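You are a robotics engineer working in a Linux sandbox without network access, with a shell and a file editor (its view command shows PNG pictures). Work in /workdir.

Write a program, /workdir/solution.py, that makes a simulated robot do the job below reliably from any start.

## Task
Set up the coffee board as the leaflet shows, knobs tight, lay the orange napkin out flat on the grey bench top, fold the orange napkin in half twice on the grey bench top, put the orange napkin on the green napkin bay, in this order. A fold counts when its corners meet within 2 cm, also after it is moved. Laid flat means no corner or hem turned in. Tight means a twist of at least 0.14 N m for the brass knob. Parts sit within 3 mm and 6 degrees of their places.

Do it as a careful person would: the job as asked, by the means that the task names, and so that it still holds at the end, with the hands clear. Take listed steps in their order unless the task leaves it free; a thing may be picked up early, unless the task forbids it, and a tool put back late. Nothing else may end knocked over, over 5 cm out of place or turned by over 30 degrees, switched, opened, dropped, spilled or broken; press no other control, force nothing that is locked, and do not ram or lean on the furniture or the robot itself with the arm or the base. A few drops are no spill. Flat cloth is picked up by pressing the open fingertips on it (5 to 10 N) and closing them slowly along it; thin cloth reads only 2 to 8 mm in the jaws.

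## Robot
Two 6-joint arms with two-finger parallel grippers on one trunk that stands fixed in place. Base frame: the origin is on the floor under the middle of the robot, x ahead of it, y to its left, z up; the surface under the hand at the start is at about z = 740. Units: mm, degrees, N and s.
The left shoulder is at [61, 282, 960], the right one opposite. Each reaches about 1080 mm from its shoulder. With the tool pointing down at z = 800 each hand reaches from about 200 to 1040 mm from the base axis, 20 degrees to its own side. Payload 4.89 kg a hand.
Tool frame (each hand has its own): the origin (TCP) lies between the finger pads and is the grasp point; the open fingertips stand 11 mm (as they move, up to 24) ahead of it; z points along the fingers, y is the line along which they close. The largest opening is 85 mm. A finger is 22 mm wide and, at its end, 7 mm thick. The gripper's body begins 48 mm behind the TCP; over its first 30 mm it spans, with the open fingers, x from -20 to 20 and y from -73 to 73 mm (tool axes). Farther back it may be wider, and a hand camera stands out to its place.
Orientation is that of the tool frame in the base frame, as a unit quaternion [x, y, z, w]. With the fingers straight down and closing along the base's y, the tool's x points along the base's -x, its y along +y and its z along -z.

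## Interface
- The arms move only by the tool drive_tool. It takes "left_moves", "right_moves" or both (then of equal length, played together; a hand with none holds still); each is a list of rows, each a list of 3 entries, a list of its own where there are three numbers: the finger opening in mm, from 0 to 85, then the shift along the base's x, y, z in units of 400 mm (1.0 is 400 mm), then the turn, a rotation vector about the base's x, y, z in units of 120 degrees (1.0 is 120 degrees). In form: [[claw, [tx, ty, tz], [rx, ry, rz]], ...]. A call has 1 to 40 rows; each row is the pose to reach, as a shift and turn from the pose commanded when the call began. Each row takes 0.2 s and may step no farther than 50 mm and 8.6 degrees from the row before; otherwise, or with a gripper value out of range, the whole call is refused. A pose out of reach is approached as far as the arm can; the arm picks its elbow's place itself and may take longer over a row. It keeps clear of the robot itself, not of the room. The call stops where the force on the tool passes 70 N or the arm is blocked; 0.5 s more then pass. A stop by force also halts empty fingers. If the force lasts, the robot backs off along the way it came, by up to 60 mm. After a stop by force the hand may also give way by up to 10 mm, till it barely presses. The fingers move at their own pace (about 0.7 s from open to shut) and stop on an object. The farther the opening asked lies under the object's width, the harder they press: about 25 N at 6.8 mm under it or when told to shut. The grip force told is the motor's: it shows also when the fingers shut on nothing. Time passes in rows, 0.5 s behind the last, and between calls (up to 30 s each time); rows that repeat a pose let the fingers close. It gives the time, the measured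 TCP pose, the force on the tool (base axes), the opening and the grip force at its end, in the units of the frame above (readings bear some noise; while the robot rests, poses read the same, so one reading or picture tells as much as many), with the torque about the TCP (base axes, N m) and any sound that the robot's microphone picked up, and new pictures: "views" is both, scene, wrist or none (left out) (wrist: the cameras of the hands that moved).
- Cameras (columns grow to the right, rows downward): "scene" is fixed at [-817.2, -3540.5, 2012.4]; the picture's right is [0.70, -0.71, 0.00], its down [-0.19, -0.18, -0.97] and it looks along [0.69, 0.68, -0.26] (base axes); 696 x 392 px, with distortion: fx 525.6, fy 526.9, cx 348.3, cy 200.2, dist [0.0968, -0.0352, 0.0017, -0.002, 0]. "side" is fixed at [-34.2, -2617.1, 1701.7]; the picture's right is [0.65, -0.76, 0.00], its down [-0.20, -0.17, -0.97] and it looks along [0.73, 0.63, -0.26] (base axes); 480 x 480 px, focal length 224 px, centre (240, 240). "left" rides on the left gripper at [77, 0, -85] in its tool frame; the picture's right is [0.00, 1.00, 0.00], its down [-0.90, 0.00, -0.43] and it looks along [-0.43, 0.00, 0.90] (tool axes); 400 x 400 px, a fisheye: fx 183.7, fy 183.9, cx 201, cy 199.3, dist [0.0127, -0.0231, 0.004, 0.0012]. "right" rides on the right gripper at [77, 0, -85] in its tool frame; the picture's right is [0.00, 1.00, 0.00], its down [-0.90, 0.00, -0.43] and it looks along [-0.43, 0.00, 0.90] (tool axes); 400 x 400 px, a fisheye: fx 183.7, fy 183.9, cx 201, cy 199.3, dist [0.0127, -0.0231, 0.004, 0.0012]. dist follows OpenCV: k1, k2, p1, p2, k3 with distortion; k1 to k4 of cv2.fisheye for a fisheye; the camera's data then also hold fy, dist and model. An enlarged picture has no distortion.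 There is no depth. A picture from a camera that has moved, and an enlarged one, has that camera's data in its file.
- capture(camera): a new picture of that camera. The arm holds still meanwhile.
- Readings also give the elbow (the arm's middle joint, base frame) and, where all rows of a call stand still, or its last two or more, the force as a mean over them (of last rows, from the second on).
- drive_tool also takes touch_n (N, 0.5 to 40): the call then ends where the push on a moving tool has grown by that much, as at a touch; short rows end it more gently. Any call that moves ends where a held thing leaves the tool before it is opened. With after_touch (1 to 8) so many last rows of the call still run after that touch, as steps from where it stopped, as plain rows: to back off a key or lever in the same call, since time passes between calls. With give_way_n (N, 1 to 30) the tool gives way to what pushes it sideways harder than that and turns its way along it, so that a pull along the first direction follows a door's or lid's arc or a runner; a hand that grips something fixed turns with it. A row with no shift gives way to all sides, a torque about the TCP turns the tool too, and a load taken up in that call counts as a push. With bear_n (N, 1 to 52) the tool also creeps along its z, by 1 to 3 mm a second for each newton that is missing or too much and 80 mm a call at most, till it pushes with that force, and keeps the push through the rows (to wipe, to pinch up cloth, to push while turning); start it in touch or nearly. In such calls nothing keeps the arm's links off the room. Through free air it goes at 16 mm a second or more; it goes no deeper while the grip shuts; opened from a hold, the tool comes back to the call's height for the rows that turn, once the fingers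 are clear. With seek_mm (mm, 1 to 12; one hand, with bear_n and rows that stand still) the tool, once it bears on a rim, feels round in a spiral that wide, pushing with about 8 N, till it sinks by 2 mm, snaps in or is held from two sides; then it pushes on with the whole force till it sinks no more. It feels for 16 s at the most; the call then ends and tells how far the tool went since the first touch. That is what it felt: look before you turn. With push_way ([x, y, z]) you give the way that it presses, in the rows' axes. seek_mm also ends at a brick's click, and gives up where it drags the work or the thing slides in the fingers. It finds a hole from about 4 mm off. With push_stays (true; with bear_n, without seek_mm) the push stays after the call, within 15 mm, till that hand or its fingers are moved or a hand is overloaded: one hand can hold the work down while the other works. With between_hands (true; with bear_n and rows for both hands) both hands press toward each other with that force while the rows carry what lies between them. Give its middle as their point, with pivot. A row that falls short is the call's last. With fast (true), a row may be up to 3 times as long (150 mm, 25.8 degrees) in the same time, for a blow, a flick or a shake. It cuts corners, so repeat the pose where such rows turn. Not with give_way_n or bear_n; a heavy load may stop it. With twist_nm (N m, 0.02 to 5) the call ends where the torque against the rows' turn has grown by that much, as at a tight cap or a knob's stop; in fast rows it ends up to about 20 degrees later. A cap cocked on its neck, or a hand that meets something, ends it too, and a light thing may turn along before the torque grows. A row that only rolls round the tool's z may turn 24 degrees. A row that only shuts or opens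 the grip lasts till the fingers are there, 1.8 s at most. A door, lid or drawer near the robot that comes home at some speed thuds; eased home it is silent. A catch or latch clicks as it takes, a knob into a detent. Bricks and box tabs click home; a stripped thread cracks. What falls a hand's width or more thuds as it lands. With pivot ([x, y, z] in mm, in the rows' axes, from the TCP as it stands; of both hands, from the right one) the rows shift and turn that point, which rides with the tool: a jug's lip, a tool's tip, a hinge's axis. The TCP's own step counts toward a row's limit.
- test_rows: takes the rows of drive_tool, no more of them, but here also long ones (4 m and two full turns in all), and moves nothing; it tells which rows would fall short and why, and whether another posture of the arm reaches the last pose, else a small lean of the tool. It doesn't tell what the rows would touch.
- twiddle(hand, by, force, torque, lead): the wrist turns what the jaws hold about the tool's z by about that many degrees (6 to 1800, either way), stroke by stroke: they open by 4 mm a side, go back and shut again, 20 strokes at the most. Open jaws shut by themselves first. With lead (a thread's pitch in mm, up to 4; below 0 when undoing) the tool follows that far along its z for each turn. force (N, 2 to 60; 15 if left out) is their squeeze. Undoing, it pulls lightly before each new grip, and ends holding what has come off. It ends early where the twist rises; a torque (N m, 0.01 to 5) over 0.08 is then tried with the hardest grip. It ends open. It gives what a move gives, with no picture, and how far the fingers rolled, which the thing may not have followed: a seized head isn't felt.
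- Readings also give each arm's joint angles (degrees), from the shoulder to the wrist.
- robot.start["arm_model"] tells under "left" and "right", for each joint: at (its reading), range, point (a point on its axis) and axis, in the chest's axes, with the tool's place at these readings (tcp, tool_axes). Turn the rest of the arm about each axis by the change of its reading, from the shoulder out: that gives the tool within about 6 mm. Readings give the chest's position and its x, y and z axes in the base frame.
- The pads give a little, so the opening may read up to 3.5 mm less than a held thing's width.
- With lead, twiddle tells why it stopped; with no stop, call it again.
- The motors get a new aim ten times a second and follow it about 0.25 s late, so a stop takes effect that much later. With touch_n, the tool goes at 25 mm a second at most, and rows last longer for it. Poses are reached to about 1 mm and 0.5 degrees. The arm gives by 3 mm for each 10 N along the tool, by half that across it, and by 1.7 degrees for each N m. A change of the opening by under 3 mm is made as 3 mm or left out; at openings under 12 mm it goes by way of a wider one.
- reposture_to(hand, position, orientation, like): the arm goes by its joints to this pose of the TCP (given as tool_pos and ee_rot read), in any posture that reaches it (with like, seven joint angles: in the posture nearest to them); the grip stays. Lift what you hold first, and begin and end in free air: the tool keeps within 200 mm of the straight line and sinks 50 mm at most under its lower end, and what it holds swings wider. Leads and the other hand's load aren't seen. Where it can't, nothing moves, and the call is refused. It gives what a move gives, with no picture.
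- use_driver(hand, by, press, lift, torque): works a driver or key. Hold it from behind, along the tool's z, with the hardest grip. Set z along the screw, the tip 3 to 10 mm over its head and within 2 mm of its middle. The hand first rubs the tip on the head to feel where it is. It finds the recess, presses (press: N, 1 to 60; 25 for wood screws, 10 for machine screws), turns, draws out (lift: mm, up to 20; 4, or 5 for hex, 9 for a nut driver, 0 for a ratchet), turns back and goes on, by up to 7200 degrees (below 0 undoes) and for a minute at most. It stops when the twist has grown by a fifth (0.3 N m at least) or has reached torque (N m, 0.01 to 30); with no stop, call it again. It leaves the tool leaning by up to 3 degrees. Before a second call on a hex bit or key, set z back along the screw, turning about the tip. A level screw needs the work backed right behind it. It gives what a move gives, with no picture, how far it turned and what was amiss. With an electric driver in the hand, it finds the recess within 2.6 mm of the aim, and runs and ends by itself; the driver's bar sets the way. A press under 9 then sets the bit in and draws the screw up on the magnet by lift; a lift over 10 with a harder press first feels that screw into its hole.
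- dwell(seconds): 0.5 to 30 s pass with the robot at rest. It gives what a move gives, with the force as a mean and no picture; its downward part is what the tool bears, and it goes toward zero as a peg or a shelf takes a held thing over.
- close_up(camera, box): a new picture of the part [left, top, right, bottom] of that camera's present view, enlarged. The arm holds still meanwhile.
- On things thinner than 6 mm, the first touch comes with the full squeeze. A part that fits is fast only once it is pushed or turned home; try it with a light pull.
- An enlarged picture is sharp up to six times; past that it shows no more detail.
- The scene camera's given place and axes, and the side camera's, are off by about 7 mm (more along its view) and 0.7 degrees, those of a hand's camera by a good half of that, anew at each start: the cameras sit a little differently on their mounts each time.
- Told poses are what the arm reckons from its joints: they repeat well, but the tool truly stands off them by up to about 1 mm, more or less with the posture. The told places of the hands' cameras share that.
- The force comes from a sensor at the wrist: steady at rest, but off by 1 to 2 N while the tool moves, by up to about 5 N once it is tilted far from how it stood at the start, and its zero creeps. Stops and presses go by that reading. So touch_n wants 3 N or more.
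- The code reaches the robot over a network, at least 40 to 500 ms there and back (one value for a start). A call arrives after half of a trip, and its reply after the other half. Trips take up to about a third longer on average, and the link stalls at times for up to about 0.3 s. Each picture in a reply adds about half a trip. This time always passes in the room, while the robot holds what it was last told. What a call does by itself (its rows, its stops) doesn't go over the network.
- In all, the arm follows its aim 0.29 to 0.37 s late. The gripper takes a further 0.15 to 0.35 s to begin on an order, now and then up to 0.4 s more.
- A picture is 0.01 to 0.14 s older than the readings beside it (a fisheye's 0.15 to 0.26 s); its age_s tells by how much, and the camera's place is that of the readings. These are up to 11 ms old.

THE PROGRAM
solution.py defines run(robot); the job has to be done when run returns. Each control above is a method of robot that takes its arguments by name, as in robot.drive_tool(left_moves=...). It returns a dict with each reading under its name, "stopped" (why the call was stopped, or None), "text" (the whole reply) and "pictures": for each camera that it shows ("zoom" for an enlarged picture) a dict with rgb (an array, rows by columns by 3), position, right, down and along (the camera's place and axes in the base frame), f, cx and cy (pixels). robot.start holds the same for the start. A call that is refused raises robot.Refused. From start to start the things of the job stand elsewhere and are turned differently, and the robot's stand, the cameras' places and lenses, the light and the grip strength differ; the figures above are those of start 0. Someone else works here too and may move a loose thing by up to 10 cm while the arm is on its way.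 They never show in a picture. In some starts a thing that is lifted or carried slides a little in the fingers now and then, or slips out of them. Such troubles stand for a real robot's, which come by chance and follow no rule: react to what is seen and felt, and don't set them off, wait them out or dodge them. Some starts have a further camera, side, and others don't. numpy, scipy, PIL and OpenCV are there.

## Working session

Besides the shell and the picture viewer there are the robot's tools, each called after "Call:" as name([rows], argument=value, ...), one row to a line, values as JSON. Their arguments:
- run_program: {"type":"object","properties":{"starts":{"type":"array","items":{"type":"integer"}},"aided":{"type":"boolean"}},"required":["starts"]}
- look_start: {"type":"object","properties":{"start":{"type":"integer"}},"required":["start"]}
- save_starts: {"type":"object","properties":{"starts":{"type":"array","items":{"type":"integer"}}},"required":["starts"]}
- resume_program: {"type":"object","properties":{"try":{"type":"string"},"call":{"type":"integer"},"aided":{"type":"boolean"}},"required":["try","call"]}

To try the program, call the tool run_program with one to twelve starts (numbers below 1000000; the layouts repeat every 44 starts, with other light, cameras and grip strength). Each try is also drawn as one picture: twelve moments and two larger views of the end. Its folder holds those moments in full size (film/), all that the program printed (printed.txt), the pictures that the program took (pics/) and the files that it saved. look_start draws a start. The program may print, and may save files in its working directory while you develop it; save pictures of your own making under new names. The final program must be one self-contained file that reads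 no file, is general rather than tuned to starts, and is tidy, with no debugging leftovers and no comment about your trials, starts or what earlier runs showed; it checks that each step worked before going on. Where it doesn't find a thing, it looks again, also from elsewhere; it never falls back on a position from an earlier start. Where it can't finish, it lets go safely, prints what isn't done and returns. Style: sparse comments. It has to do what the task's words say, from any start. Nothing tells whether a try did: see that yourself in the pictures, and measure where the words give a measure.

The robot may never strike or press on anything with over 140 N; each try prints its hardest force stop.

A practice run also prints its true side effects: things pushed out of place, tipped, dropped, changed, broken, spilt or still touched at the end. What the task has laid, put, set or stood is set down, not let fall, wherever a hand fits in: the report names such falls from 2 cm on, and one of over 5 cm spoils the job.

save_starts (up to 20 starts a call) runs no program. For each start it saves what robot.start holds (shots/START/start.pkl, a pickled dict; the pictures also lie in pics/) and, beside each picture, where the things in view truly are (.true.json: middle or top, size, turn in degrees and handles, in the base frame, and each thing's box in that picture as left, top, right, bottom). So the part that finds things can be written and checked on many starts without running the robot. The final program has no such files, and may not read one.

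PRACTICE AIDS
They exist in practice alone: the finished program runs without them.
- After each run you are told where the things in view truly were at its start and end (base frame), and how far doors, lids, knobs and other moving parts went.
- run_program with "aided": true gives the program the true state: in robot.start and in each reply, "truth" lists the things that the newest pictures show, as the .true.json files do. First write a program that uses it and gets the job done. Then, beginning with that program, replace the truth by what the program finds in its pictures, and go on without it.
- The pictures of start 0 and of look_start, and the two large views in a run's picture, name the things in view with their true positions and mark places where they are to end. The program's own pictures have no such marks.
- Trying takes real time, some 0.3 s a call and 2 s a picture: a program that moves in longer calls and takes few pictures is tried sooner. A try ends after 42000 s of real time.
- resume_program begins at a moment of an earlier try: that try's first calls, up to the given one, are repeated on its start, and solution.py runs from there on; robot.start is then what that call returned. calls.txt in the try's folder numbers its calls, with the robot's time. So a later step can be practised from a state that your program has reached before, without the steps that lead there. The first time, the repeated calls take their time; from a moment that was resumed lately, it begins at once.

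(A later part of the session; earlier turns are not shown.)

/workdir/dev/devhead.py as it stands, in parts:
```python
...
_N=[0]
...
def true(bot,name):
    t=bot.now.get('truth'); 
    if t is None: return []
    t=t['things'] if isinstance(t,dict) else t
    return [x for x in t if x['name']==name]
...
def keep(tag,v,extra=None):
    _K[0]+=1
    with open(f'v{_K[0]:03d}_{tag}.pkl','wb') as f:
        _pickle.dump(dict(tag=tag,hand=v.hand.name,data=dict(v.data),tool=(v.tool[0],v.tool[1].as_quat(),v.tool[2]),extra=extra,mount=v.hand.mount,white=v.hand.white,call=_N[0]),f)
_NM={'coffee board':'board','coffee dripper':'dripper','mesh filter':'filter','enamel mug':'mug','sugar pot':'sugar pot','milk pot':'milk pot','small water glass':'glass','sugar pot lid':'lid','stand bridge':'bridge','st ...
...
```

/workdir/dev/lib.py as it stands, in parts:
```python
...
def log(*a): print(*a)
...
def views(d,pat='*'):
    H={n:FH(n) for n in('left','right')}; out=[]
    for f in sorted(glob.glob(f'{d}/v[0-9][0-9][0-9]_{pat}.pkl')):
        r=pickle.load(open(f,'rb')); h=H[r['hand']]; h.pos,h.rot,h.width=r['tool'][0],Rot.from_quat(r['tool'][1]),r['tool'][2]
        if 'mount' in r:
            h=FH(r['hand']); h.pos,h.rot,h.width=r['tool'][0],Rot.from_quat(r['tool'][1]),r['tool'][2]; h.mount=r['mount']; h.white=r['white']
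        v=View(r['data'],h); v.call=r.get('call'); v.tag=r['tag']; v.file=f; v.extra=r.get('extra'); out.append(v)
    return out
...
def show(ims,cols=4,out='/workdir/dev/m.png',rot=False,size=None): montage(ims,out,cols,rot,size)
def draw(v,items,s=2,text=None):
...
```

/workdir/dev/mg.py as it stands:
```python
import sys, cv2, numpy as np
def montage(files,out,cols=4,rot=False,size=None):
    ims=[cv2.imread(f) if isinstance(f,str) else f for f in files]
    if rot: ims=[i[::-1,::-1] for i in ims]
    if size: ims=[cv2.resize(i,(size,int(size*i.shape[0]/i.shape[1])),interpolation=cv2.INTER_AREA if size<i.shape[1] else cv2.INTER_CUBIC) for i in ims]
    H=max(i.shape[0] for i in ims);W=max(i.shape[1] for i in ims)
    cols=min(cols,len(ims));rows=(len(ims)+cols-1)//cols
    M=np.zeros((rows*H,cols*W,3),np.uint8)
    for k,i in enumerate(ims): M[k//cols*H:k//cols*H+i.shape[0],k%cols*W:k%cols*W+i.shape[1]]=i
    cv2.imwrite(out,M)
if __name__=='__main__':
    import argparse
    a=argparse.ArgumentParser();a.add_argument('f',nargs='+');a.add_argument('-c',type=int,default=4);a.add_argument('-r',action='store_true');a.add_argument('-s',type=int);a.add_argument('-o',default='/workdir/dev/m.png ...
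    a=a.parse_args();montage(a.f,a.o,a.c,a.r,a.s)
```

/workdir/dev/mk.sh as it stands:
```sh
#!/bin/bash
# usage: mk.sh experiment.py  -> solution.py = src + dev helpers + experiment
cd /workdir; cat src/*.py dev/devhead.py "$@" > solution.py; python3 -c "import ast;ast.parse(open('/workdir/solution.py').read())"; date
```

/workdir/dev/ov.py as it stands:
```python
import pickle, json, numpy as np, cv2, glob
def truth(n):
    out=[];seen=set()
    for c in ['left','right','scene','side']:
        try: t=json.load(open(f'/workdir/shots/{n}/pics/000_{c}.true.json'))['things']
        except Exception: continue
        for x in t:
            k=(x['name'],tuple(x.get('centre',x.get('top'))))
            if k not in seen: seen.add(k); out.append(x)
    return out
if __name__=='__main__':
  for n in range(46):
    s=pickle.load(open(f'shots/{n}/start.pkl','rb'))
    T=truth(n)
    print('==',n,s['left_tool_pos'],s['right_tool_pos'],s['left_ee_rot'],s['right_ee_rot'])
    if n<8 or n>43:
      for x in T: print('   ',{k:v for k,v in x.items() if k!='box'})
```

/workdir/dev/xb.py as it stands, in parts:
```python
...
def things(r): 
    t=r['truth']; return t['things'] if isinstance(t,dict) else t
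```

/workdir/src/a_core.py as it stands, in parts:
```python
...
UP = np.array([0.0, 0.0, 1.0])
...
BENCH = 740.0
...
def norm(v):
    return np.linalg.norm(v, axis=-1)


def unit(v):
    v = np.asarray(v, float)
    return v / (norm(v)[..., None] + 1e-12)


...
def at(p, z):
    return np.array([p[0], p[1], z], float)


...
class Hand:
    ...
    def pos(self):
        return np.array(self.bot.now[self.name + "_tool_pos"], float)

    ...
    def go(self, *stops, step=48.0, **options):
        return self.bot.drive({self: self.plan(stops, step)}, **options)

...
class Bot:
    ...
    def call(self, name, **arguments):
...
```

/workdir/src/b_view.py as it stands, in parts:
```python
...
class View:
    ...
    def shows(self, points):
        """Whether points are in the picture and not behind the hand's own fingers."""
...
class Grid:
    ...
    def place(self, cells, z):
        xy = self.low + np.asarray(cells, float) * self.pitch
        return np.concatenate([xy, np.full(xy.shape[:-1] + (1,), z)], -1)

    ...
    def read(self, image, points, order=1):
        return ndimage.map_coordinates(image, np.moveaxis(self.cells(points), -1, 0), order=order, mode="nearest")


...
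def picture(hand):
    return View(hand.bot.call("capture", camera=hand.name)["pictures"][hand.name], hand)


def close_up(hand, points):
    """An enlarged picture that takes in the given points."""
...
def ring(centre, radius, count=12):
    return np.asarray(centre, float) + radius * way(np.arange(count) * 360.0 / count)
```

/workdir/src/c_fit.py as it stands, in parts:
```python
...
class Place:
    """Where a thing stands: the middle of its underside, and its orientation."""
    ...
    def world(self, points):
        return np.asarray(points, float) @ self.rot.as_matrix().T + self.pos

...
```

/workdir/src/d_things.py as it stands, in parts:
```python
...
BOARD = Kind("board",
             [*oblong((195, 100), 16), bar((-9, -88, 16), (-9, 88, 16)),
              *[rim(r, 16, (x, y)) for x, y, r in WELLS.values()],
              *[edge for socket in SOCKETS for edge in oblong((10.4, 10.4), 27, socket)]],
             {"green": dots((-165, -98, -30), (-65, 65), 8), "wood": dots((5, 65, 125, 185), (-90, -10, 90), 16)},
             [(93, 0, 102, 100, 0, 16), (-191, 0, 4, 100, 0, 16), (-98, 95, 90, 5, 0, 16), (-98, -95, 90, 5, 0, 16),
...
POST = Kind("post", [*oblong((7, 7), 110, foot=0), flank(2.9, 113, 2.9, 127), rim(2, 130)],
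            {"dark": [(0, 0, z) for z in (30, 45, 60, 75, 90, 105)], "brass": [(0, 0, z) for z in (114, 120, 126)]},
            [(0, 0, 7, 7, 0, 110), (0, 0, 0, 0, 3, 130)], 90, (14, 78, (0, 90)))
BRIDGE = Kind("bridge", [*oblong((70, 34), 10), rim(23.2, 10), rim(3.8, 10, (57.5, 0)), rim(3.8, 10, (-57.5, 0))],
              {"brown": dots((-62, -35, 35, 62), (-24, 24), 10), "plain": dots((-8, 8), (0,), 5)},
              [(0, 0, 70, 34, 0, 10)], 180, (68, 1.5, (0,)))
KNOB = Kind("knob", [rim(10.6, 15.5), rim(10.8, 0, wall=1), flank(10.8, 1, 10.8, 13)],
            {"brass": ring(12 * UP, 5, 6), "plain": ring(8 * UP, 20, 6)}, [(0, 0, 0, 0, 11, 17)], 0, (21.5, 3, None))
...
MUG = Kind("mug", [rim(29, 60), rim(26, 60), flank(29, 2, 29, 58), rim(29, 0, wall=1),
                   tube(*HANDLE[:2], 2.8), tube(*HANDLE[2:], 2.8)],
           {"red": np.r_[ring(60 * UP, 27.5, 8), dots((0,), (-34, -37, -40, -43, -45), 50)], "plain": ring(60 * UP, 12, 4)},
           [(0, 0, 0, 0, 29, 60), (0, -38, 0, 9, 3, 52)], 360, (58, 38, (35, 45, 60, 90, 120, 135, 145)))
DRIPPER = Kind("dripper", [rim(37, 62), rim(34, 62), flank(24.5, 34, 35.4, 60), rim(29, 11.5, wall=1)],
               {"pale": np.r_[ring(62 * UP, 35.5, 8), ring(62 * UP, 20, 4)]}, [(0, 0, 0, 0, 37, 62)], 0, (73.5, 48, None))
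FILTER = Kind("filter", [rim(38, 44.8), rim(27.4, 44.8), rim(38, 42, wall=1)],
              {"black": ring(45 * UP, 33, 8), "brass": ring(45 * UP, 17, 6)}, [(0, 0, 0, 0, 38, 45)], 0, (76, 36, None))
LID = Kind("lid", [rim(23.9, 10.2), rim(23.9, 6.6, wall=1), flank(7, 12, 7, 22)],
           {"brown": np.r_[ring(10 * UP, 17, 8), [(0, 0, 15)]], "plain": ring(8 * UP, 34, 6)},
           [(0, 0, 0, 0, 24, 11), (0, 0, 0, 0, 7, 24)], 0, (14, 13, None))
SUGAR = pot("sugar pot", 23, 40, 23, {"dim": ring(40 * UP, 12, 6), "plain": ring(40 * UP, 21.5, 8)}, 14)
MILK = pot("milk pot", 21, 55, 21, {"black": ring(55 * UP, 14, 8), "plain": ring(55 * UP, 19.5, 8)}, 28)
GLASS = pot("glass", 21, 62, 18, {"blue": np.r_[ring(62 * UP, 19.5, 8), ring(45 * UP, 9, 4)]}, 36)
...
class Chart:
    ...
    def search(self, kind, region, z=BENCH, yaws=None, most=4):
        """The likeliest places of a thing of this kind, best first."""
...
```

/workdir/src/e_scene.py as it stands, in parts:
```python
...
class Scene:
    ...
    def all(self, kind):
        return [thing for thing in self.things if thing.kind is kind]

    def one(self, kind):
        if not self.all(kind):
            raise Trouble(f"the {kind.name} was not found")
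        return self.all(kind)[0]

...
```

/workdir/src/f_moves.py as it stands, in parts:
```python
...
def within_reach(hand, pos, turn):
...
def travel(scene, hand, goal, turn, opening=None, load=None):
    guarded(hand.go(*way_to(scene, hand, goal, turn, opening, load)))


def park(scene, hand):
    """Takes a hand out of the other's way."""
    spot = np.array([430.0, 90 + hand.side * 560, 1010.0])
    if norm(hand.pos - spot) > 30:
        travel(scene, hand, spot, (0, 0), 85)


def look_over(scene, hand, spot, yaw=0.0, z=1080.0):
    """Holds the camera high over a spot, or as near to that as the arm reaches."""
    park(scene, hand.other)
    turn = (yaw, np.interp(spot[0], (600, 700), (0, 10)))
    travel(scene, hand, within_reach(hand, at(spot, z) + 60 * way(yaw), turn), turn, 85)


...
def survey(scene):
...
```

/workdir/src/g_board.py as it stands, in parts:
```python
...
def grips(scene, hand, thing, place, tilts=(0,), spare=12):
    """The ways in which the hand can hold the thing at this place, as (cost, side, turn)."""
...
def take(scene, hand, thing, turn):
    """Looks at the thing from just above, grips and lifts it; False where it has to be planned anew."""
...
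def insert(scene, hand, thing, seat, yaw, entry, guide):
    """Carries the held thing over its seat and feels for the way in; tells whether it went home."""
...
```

View /workdir/dev/m.png

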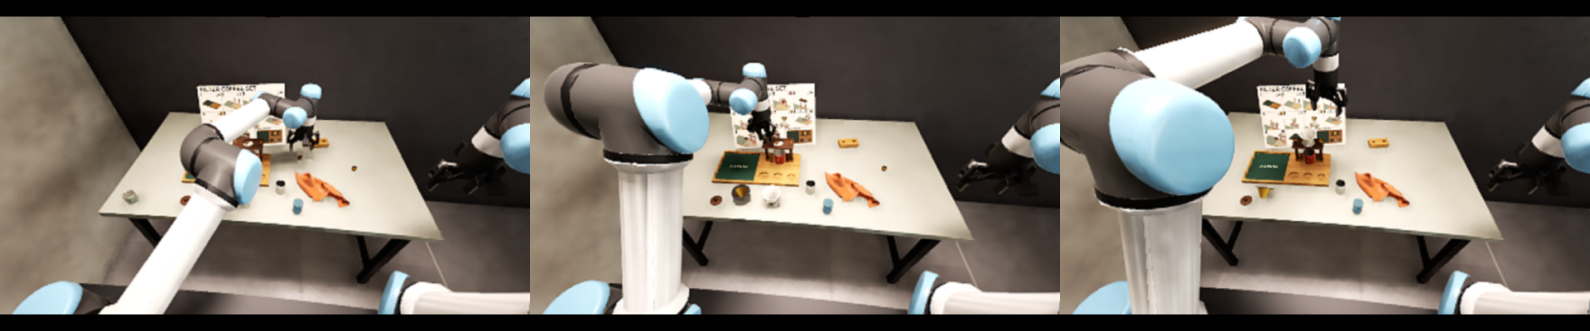

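```bash
cd /workdir && python3 - <<'E'
import cv2,glob,sys
sys.path.insert(0,'dev')
from mg import montage
ims=[]
for f in sorted(glob.glob('runs/059_start63/film/*.png'))[6:]:
    im=cv2.imread(f); h,w=im.shape[:2]
    ims.append(cv2.resize(im[int(h*.45):int(h*.75),int(w*.28):int(w*.52)],None,fx=3,fy=3,interpolation=cv2.INTER_CUBIC))
montage(ims,'dev/m.png',3,False,450)
E
grep -h "seen" runs/05[589]_start*/log.txt | awk '{print}' | python3 -c "
import sys,re
for l in sys.stdin:
    m=re.search(r'moved \[(.*?)\]',l); v=[float(x) for x in m[1].split()]
    if max(map(abs,v))>4: print(l[:110].strip())
"; grep "refind" runs/0{17,55,58,59}_start*/log.txt; grep -c "left the tool" runs/0{17,55,58,59}_start*/trace.txt | grep -v ":0"
```

```text
seen post [ 678.68 -115.95  746.  ] moved [-4.25  2.34  0.  ] [err [-1.3, 1.0, 0.0] yaw -4.2 truetilt 0]
seen mug [514.64 456.68 740.  ] moved [4.14 9.38 0.  ] [err [0.2, 0.8, 0.0] yaw -44.0 truetilt 0]
seen knob [ 613.28 -307.25  740.  ] moved [1.29 8.27 0.  ] [err [1.3, 4.8, 4.0] yaw 61.0 truetilt 86]
runs/017_start35/log.txt:refind post
runs/017_start4/log.txt:refind bridge
runs/017_start9/log.txt:refind knob
runs/017_start9/log.txt:    refind(scene, thing)
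runs/017_start9/log.txt:  File "solution.py", line 1067, in refind
runs/055_start1/log.txt:refind bridge
runs/055_start10/log.txt:refind bridge
runs/055_start10/log.txt:refind dripper
runs/055_start19/log.txt:refind post
runs/055_start2/log.txt:refind post
runs/055_start21/log.txt:refind knob
runs/055_start3/log.txt:refind glass
runs/055_start7/log.txt:refind post
runs/058_start17/log.txt:refind dripper
runs/058_start18/log.txt:refind knob
runs/058_start3/log.txt:refind mug
runs/058_start8/log.txt:refind knob
runs/058_start8/log.txt:refind sugar pot
runs/058_start9/log.txt:refind glass
runs/059_start22/log.txt:refind filter
runs/059_start22/log.txt:refind lid
runs/059_start26/log.txt:refind mug
runs/059_start32/log.txt:refind knob
runs/059_start32/log.txt:refind knob
runs/059_start32/log.txt:refind knob
runs/059_start63/log.txt:refind filter
runs/059_start77/log.txt:refind knob
runs/017_start0/trace.txt:1
runs/017_start4/trace.txt:1
runs/055_start1/trace.txt:1
runs/055_start10/trace.txt:1
runs/055_start21/trace.txt:1
runs/055_start8/trace.txt:1
runs/058_start13/trace.txt:1
runs/058_start8/trace.txt:2
runs/059_start22/trace.txt:1
runs/059_start26/trace.txt:1
runs/059_start30/trace.txt:1
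runs/059_start32/trace.txt:2
```

View /workdir/dev/m.png

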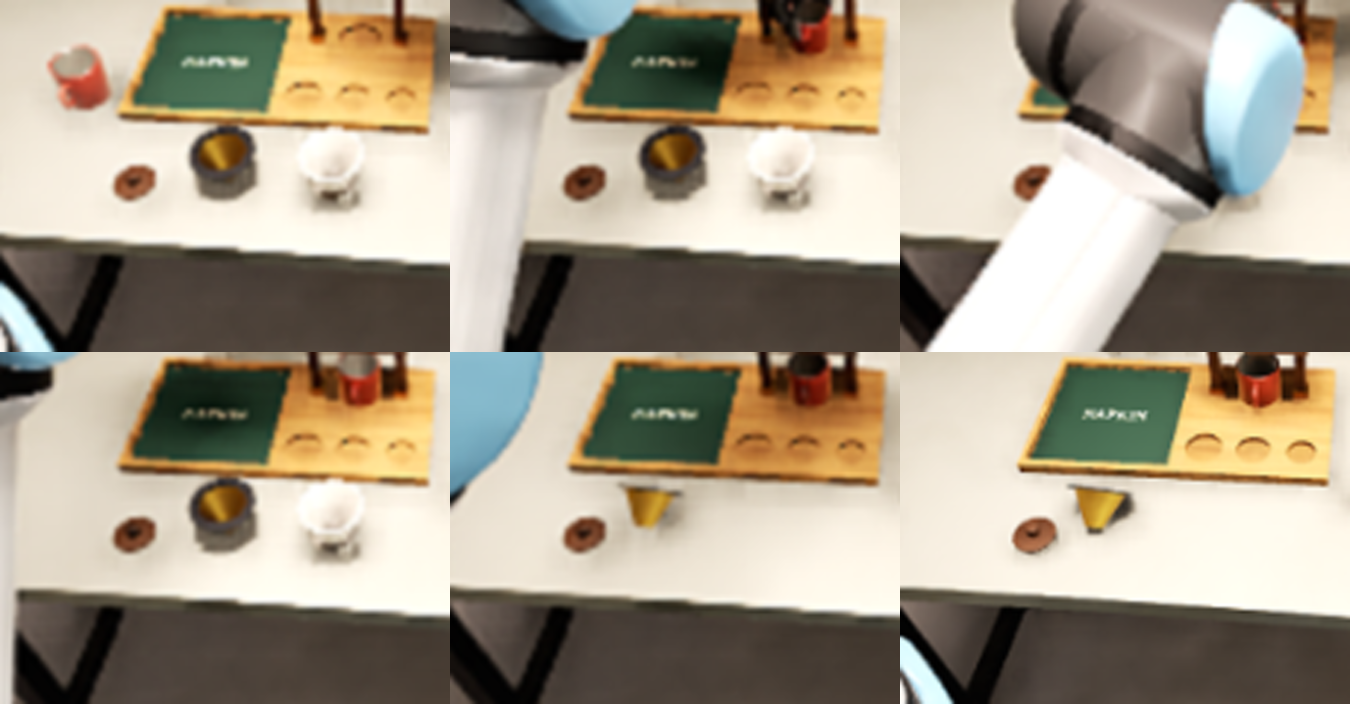

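```bash
cd /workdir && for f in $(grep -l "left the tool" runs/0*_start*/trace.txt | grep -v "0[234][0-9]_"); do echo $f; grep -B2 "left the tool" $f | sed -E "s/rt=[0-9]+ //; s/F=\[[^]]*\]//; s/\['head.*//; s/the commanded.*//" | cut -c1-150; done 2>&1 | head -90
```

```text
runs/008_start19/trace.txt
20 t=44.8 drive_tool {} left [559.7, -245.3, 867.6] w=36.1  right [657.2, -341.2, 766.0] w=36.3 F=[-0.1, -0.3, 0.5]  ['left hand out of reach, approac
21 t=48.4 drive_tool {'bear_n': 7} left [559.8, -244.0, 844.8] w=0.0  right [657.9, -340.4, 765.8] w=0.5 F=[0.4, 0.4, 7.0]  
22 t=50.1 drive_tool {'views': 'both'} left [558.4, -250.7, 844.9] w=0.0  right [654.7, -342.8, 772.2] w=0.0 F=[1.7, -1.2, -1.6] STOP:stopped in row 2
runs/008_start2/trace.txt
7 t=9.7 drive_tool {} right [705.2, -163.1, 766.5] w=36.8   
8 t=23.4 drive_tool {'bear_n': 7} right [705.7, -163.1, 766.2] w=8.1   
9 t=25.0 drive_tool {'views': 'wrist'} right [700.3, -215.8, 790.3] w=0.0  STOP:stopped in row 4 (right hand): the held thing left the tool; 
runs/008_start33/trace.txt
20 t=41.6 drive_tool {} left [682.8, -6.7, 766.0] w=36.4  right [680.1, -206.9, 765.6] w=36.4 F=[-0.1, -0.2, -0.1]  
21 t=46.2 drive_tool {'bear_n': 7} left [682.7, -6.8, 765.2] w=2.0  right [681.3, -206.5, 765.6] w=2.0 F=[-1.5, -0.4, 6.4]  
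22 t=50.1 drive_tool {'views': 'both'} left [439.0, -10.5, 767.4] w=0.0  right [455.0, -258.2, 767.5] w=2.0 F=[-0.5, 0.0, 0.5] STOP:stopped in row 16 
runs/008_start43/trace.txt
20 t=36.4 drive_tool {} left [480.0, 76.4, 767.0] w=36.4  right [676.2, 16.2, 765.9] w=36.4 F=[0.1, 0.0, 0.9]  
21 t=50.0 drive_tool {'bear_n': 7} left [481.0, 76.5, 767.0] w=4.1  right [676.6, 16.6, 765.6] w=0.0 F=[-1.8, -1.0, 6.5]  
22 t=51.3 drive_tool {'views': 'both'} left [478.4, 74.5, 810.0] w=2.0  right [658.6, 10.0, 810.1] w=0.0 F=[-0.3, 0.1, -0.1] STOP:stopped in row 3 (ri
runs/017_start0/trace.txt
99 t=168.5 drive_tool {} left [648.9, 606.7, 797.7] w=57.5   []
100 t=169.9 drive_tool {} left [648.5, 606.7, 826.4] w=54.0   []
101 t=170.5 drive_tool {} left [648.6, 606.9, 832.6] w=50.0  STOP:stopped in row 1 (left hand): the held thing left the tool; 
runs/017_start4/trace.txt
114 t=197.7 drive_tool {} right [992.4, -169.8, 762.3] w=68.1   
115 t=199.1 drive_tool {} right [992.8, -169.7, 789.5] w=68.1   
116 t=201.4 drive_tool {} right [951.3, -88.6, 958.5] w=60.3  STOP:stopped in row 7 (right hand): the held thing left the tool; 
runs/055_start1/trace.txt
373 t=980.2 drive_tool {} left [631.8, 17.1, 777.6] w=2.0  right [549.7, -108.3, 776.7] w=1.7 F=[0.3, -0.3, -1.0]  []
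374 t=983.5 drive_tool {} left [571.8, -12.1, 1074.4] w=2.0  right [570.9, -162.9, 1074.9] w=1.7 F=[0.1, -0.7, -0.8]  []
375 t=990.4 drive_tool {'touch_n': 3} left [572.5, 70.6, 1074.3] w=2.0  right [571.0, -245.9, 1074.8] w=0.0 F=[0.5, -0.9, -0.5] STOP:stopped in row 32
runs/055_start10/trace.txt
221 t=680.8 drive_tool {} left [586.2, 330.7, 803.3] w=72.4   []
222 t=682.1 drive_tool {} left [586.0, 330.8, 831.0] w=72.4   []
223 t=683.8 drive_tool {} left [626.7, 324.7, 957.3] w=66.4  STOP:stopped in row 5 (left hand): the held thing left the tool; 
runs/055_start21/trace.txt
125 t=228.0 drive_tool {'touch_n': 5.0} left [759.6, 121.7, 759.1] w=82.3   
126 t=230.1 drive_tool {} left [759.4, 121.6, 759.4] w=68.0   
127 t=231.5 drive_tool {} left [759.5, 121.2, 786.9] w=59.2  STOP:stopped in row 3 (left hand): the held thing left the tool; 
runs/055_start8/trace.txt
101 t=211.1 drive_tool {'touch_n': 5.0} left [510.6, 447.2, 798.2] w=72.3   []
102 t=213.7 drive_tool {} left [510.6, 447.1, 798.3] w=57.6   []
103 t=215.6 drive_tool {} left [510.5, 447.3, 826.1] w=47.4  STOP:stopped in row 3 (left hand): the held thing left the tool; 
runs/058_start13/trace.txt
416 t=1014.7 drive_tool {} left [642.9, -190.0, 776.9] w=2.1  right [551.5, -286.1, 776.7] w=1.6 F=[0.0, -0.2, 0.0]  
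417 t=1018.5 drive_tool {} left [570.2, -132.3, 1074.4] w=2.1  right [570.8, -265.7, 1075.4] w=1.6 F=[0.6, -0.5, -0.1]  
418 t=1021.0 drive_tool {'touch_n': 3} left [570.5, -104.6, 1074.5] w=2.1  right [571.2, -292.9, 1074.8] w=0.0 F=[0.1, -0.3, 0.4] STOP:stopped in row 
runs/058_start8/trace.txt
174 t=350.6 drive_tool {} left [671.1, -218.1, 767.6] w=21.8   []
175 t=352.3 drive_tool {} left [671.1, -217.9, 795.6] w=21.8   []
176 t=354.8 drive_tool {} left [698.1, -77.5, 928.1] w=13.1  STOP:stopped in row 7 (left hand): the held thing left the tool; 
--
288 t=904.1 drive_tool {} left [491.8, 536.5, 776.2] w=44.5   []
289 t=905.8 drive_tool {} left [491.5, 536.4, 804.2] w=44.5   []
290 t=908.4 drive_tool {} left [610.2, 278.0, 851.3] w=38.4  STOP:stopped in row 8 (left hand): the held thing left the tool; 
runs/059_start22/trace.txt
394 t=942.5 drive_tool {} left [474.4, 598.0, 778.0] w=13.7   []
395 t=943.8 drive_tool {} left [474.2, 597.7, 805.8] w=13.7   []
396 t=946.2 drive_tool {} left [617.9, 407.2, 855.3] w=5.2  STOP:stopped in row 9 (left hand): the held thing left the tool; 
runs/059_start26/trace.txt
118 t=226.6 drive_tool {} left [498.6, 483.4, 798.0] w=57.5   
119 t=228.1 drive_tool {} left [497.9, 482.9, 825.7] w=57.5   
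120 t=229.8 drive_tool {} left [532.4, 451.9, 954.5] w=50.5  STOP:stopped in row 5 (left hand): the held thing left the tool; 
runs/059_start30/trace.txt
350 t=923.2 drive_tool {} right [520.6, 2.6, 815.3] w=56.5   
351 t=924.8 drive_tool {} right [519.6, 2.1, 763.0] w=56.5   
352 t=927.8 drive_tool {'bear_n': 7} right [520.4, 2.5, 761.8] w=54.4  STOP:stopped in row 7 (right hand): the held thing left the tool; 
runs/059_start32/trace.txt
170 t=303.1 drive_tool {} left [772.0, -55.5, 758.5] w=68.0   
171 t=304.5 drive_tool {} left [771.8, -55.6, 786.9] w=68.0   
172 t=305.3 drive_tool {} left [771.3, -55.5, 795.9] w=60.0  STOP:stopped in row 1 (left hand): the held thing left the tool; 
--
240 t=594.5 drive_tool {} right [654.4, -375.1, 767.9] w=22.1   
241 t=596.0 drive_tool {} right [654.2, -375.0, 795.5] w=22.1   
242 t=597.8 drive_tool {} right [662.9, -338.4, 924.6] w=11.2  STOP:stopped in row 4 (right hand): the held thing left the tool; 
```

```bash
cd /workdir && cat > dev/u1.py <<'E'
exec(open('/workdir/dev/lib.py').read())
ims=[]
vs=[v for v in views('runs/059_start32') if int(os.path.basename(v.file)[1:4])>68 and 'knob' in v.tag]
for v in vs[:6]: ims.append(draw(v,[],1,os.path.basename(v.file)))
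for d,p,n0 in (('059_start26',np.array([596,565,769.]),47),('058_start8',None,0)):
    if p is None:
        os.system(f"grep trouble runs/{d}/log.txt | cut -c120-330"); continue
    k=0
    for v in views('runs/'+d):
        if int(os.path.basename(v.file)[1:4])>=n0-3 and v.shows(ring(p,40)).all() and v.tag!='scan' and k<6:
            ims.append(draw(v,[],1,os.path.basename(v.file))); k+=1
vs=views('runs/058_start8'); i=[k for k,v in enumerate(vs) if v.call>290]
for k in i[:6]: ims.append(draw(vs[k],[],1,os.path.basename(vs[k].file)))
show(ims,6,size=280)
E
python3 dev/u1.py
```

```text
measured one 13.1 [698.1 -77.5 928.1] [{'name': 'brass knob', 'centre': [765.0, -206.0, 748.0], 'size': [22.0, 22.0, 17.0], 'yaw': 6.0, 'tilt': 0, 'foot_top_z': [740.0, 757.0]}, {'name': 'brass knob', 'centre': 
measured one 38.4 [610.2 278.  851.3] [{'name': 'sugar pot', 'centre': [554.0, 437.0, 763.0], 'size': [46.0, 46.0, 40.0], 'yaw': 162.0, 'tilt': 90, 'foot_top_z': [735.0, 792.0]}]
```

View /workdir/dev/m.png

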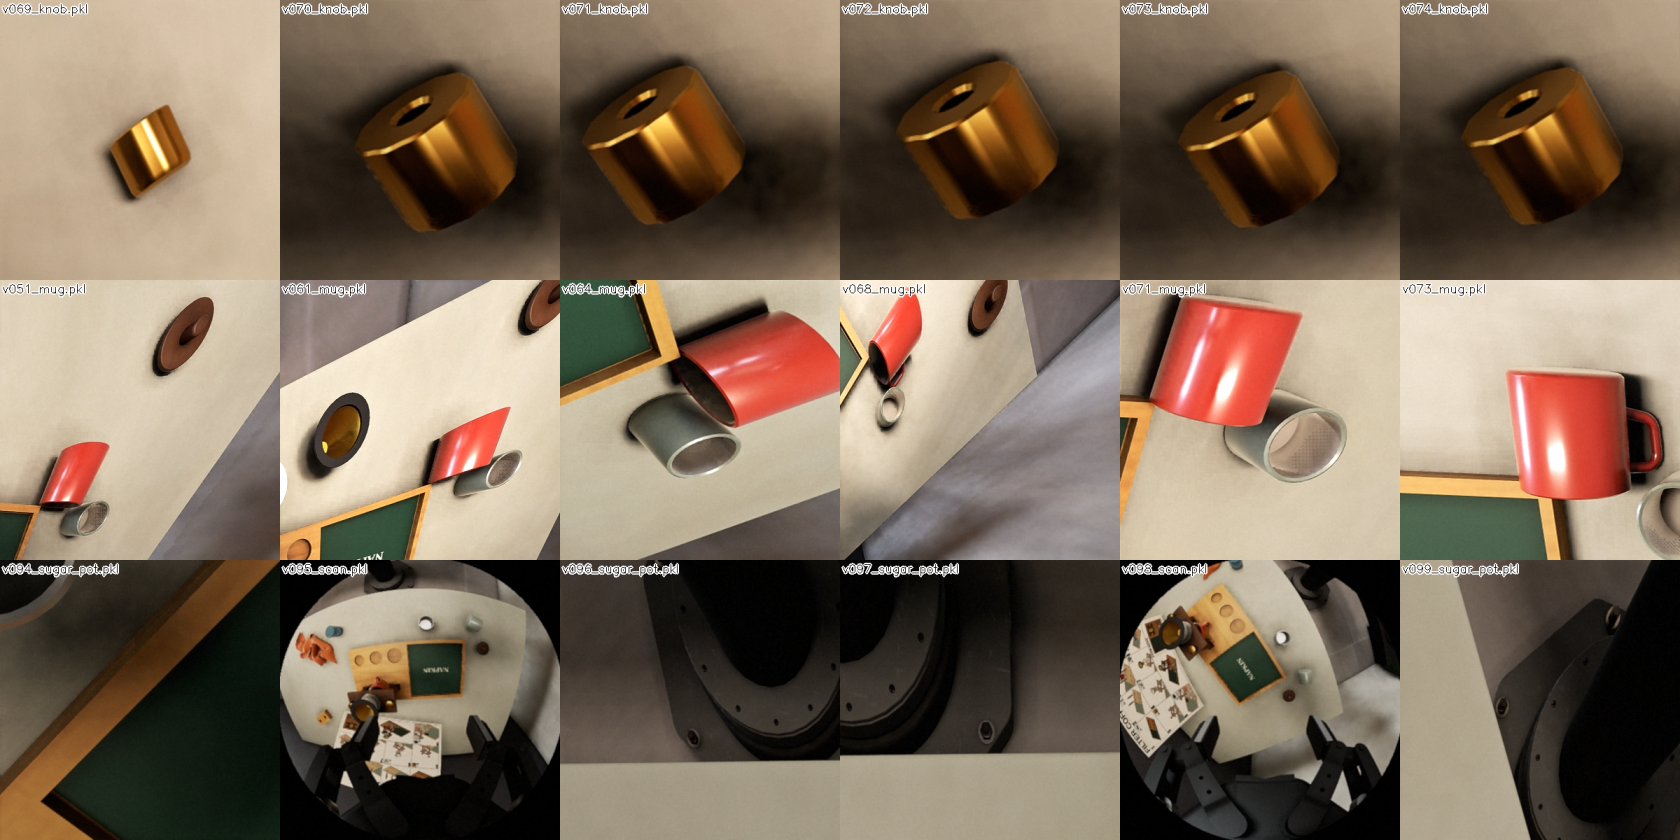

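```bash
cd /workdir && cat > dev/d1.py <<'E'
import traceback
_INV={v:k for k,v in _NM.items()}
def drop(sc,thing,rng,tilt):
    kind=thing.kind; b=sc.bot
    opts=[(g[0],g[2],h) for h in b.hands for g in grips(sc,h,thing,thing.place,(0,15,30))]
    if not opts: return None
    _,turn,h=min(opts,key=lambda o:o[0]); park(sc,h.other)
    if not take(sc,h,thing,turn): return None
    start=h.pos.copy(); goal=sc.one(BOARD).place.world([90,0,0]); d=unit(at(goal-start,0))
    top=within_reach(h,start+rng.uniform(45,140)*UP+25*d*(start[0]>850),(turn[0],tilt or turn[1])); run_=rng.choice([0,30,60])
    h.go((top,(turn[0],tilt or turn[1])),(None,))
    w=min(85,kind.width+7)
    h.go((top+d*run_*.3,None,w),(top+d*run_*.6,),(top+d*run_*1.2,),(top+d*run_*1.8,),(top+d*run_*2.4,))
    h.go((None,None,85)); b.call('dwell',seconds=2)
    return h,at(start+d*run_,BENCH)
def truth_near(b,kind,p):
    c=true(b,_INV[kind.name]); return min(c,key=lambda x:norm(np.array(x['centre'])-p)) if c else None
def run(robot):
    b=Bot(robot); sc=Scene(b); rng=np.random.default_rng(int(abs(b.left.pos).sum()*10))
    survey(sc); tilted=rng.random()<.5
    log('STATE',repr(dict(things=[(t.kind.name,t.place.pos.round(2).tolist(),round(float(t.place.yaw),2)) for t in sc.things],fronts=[float(sc.front)],hands=[(h.mount.round(3).tolist(),h.white.tolist()) for h in b.hands])),_N[0])
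    order=[t for t in sc.things if t.kind in (KNOB,MUG,FILTER,DRIPPER,SUGAR,MILK,GLASS,LID,BRIDGE)]+sc.all(POST)[:1]
    for thing in [order[k] for k in rng.permutation(len(order))]:
        try:
            r=drop(sc,thing,rng,rng.choice([35,45]) if tilted else 0)
            if r is None: continue
            h,p=r; kind=thing.kind; name=kind.name.replace(' ','_')
            look_over(sc,h,p); v=picture(h); x=truth_near(b,kind,p)
            log('DROP',kind.name,'tilted' if tilted else 'plain',thing.place.pos,x)
            if x is None or x['centre'][2]<700: sc.things.remove(thing); continue
            c=np.array(x['centre']); known=[(t.kind.name,t.place.pos,t.place.yaw) for t in sc.things if t is not thing]
            keep('wide_'+name,v,(x,known))
            thing.place=Place(at(c,BENCH),x['yaw'])
            if x['tilt']>8 or x['foot_top_z'][0]>743:
                h=b.left if c[1]>60 else b.right; park(sc,h.other)
                for yaw in (0,110,-110):
                    travel(sc,h,within_reach(h,at(c,900),(yaw,0)),(yaw,0),85)
                    keep('fell_'+name,close_up(h,np.r_[ring(at(c,BENCH),max(kind.radius,kind.height/2)+25),ring(at(c,BENCH+2*kind.radius),max(kind.radius,kind.height/2)+15)]),(x,known))
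        except Exception as e:
            log('EXC',traceback.format_exc()[-300:])
            for h in b.hands: h.go((at(h.pos,max(h.pos[2],950)),None,85))
E
dev/mk.sh dev/d1.py
```

```text
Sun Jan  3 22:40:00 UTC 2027
```

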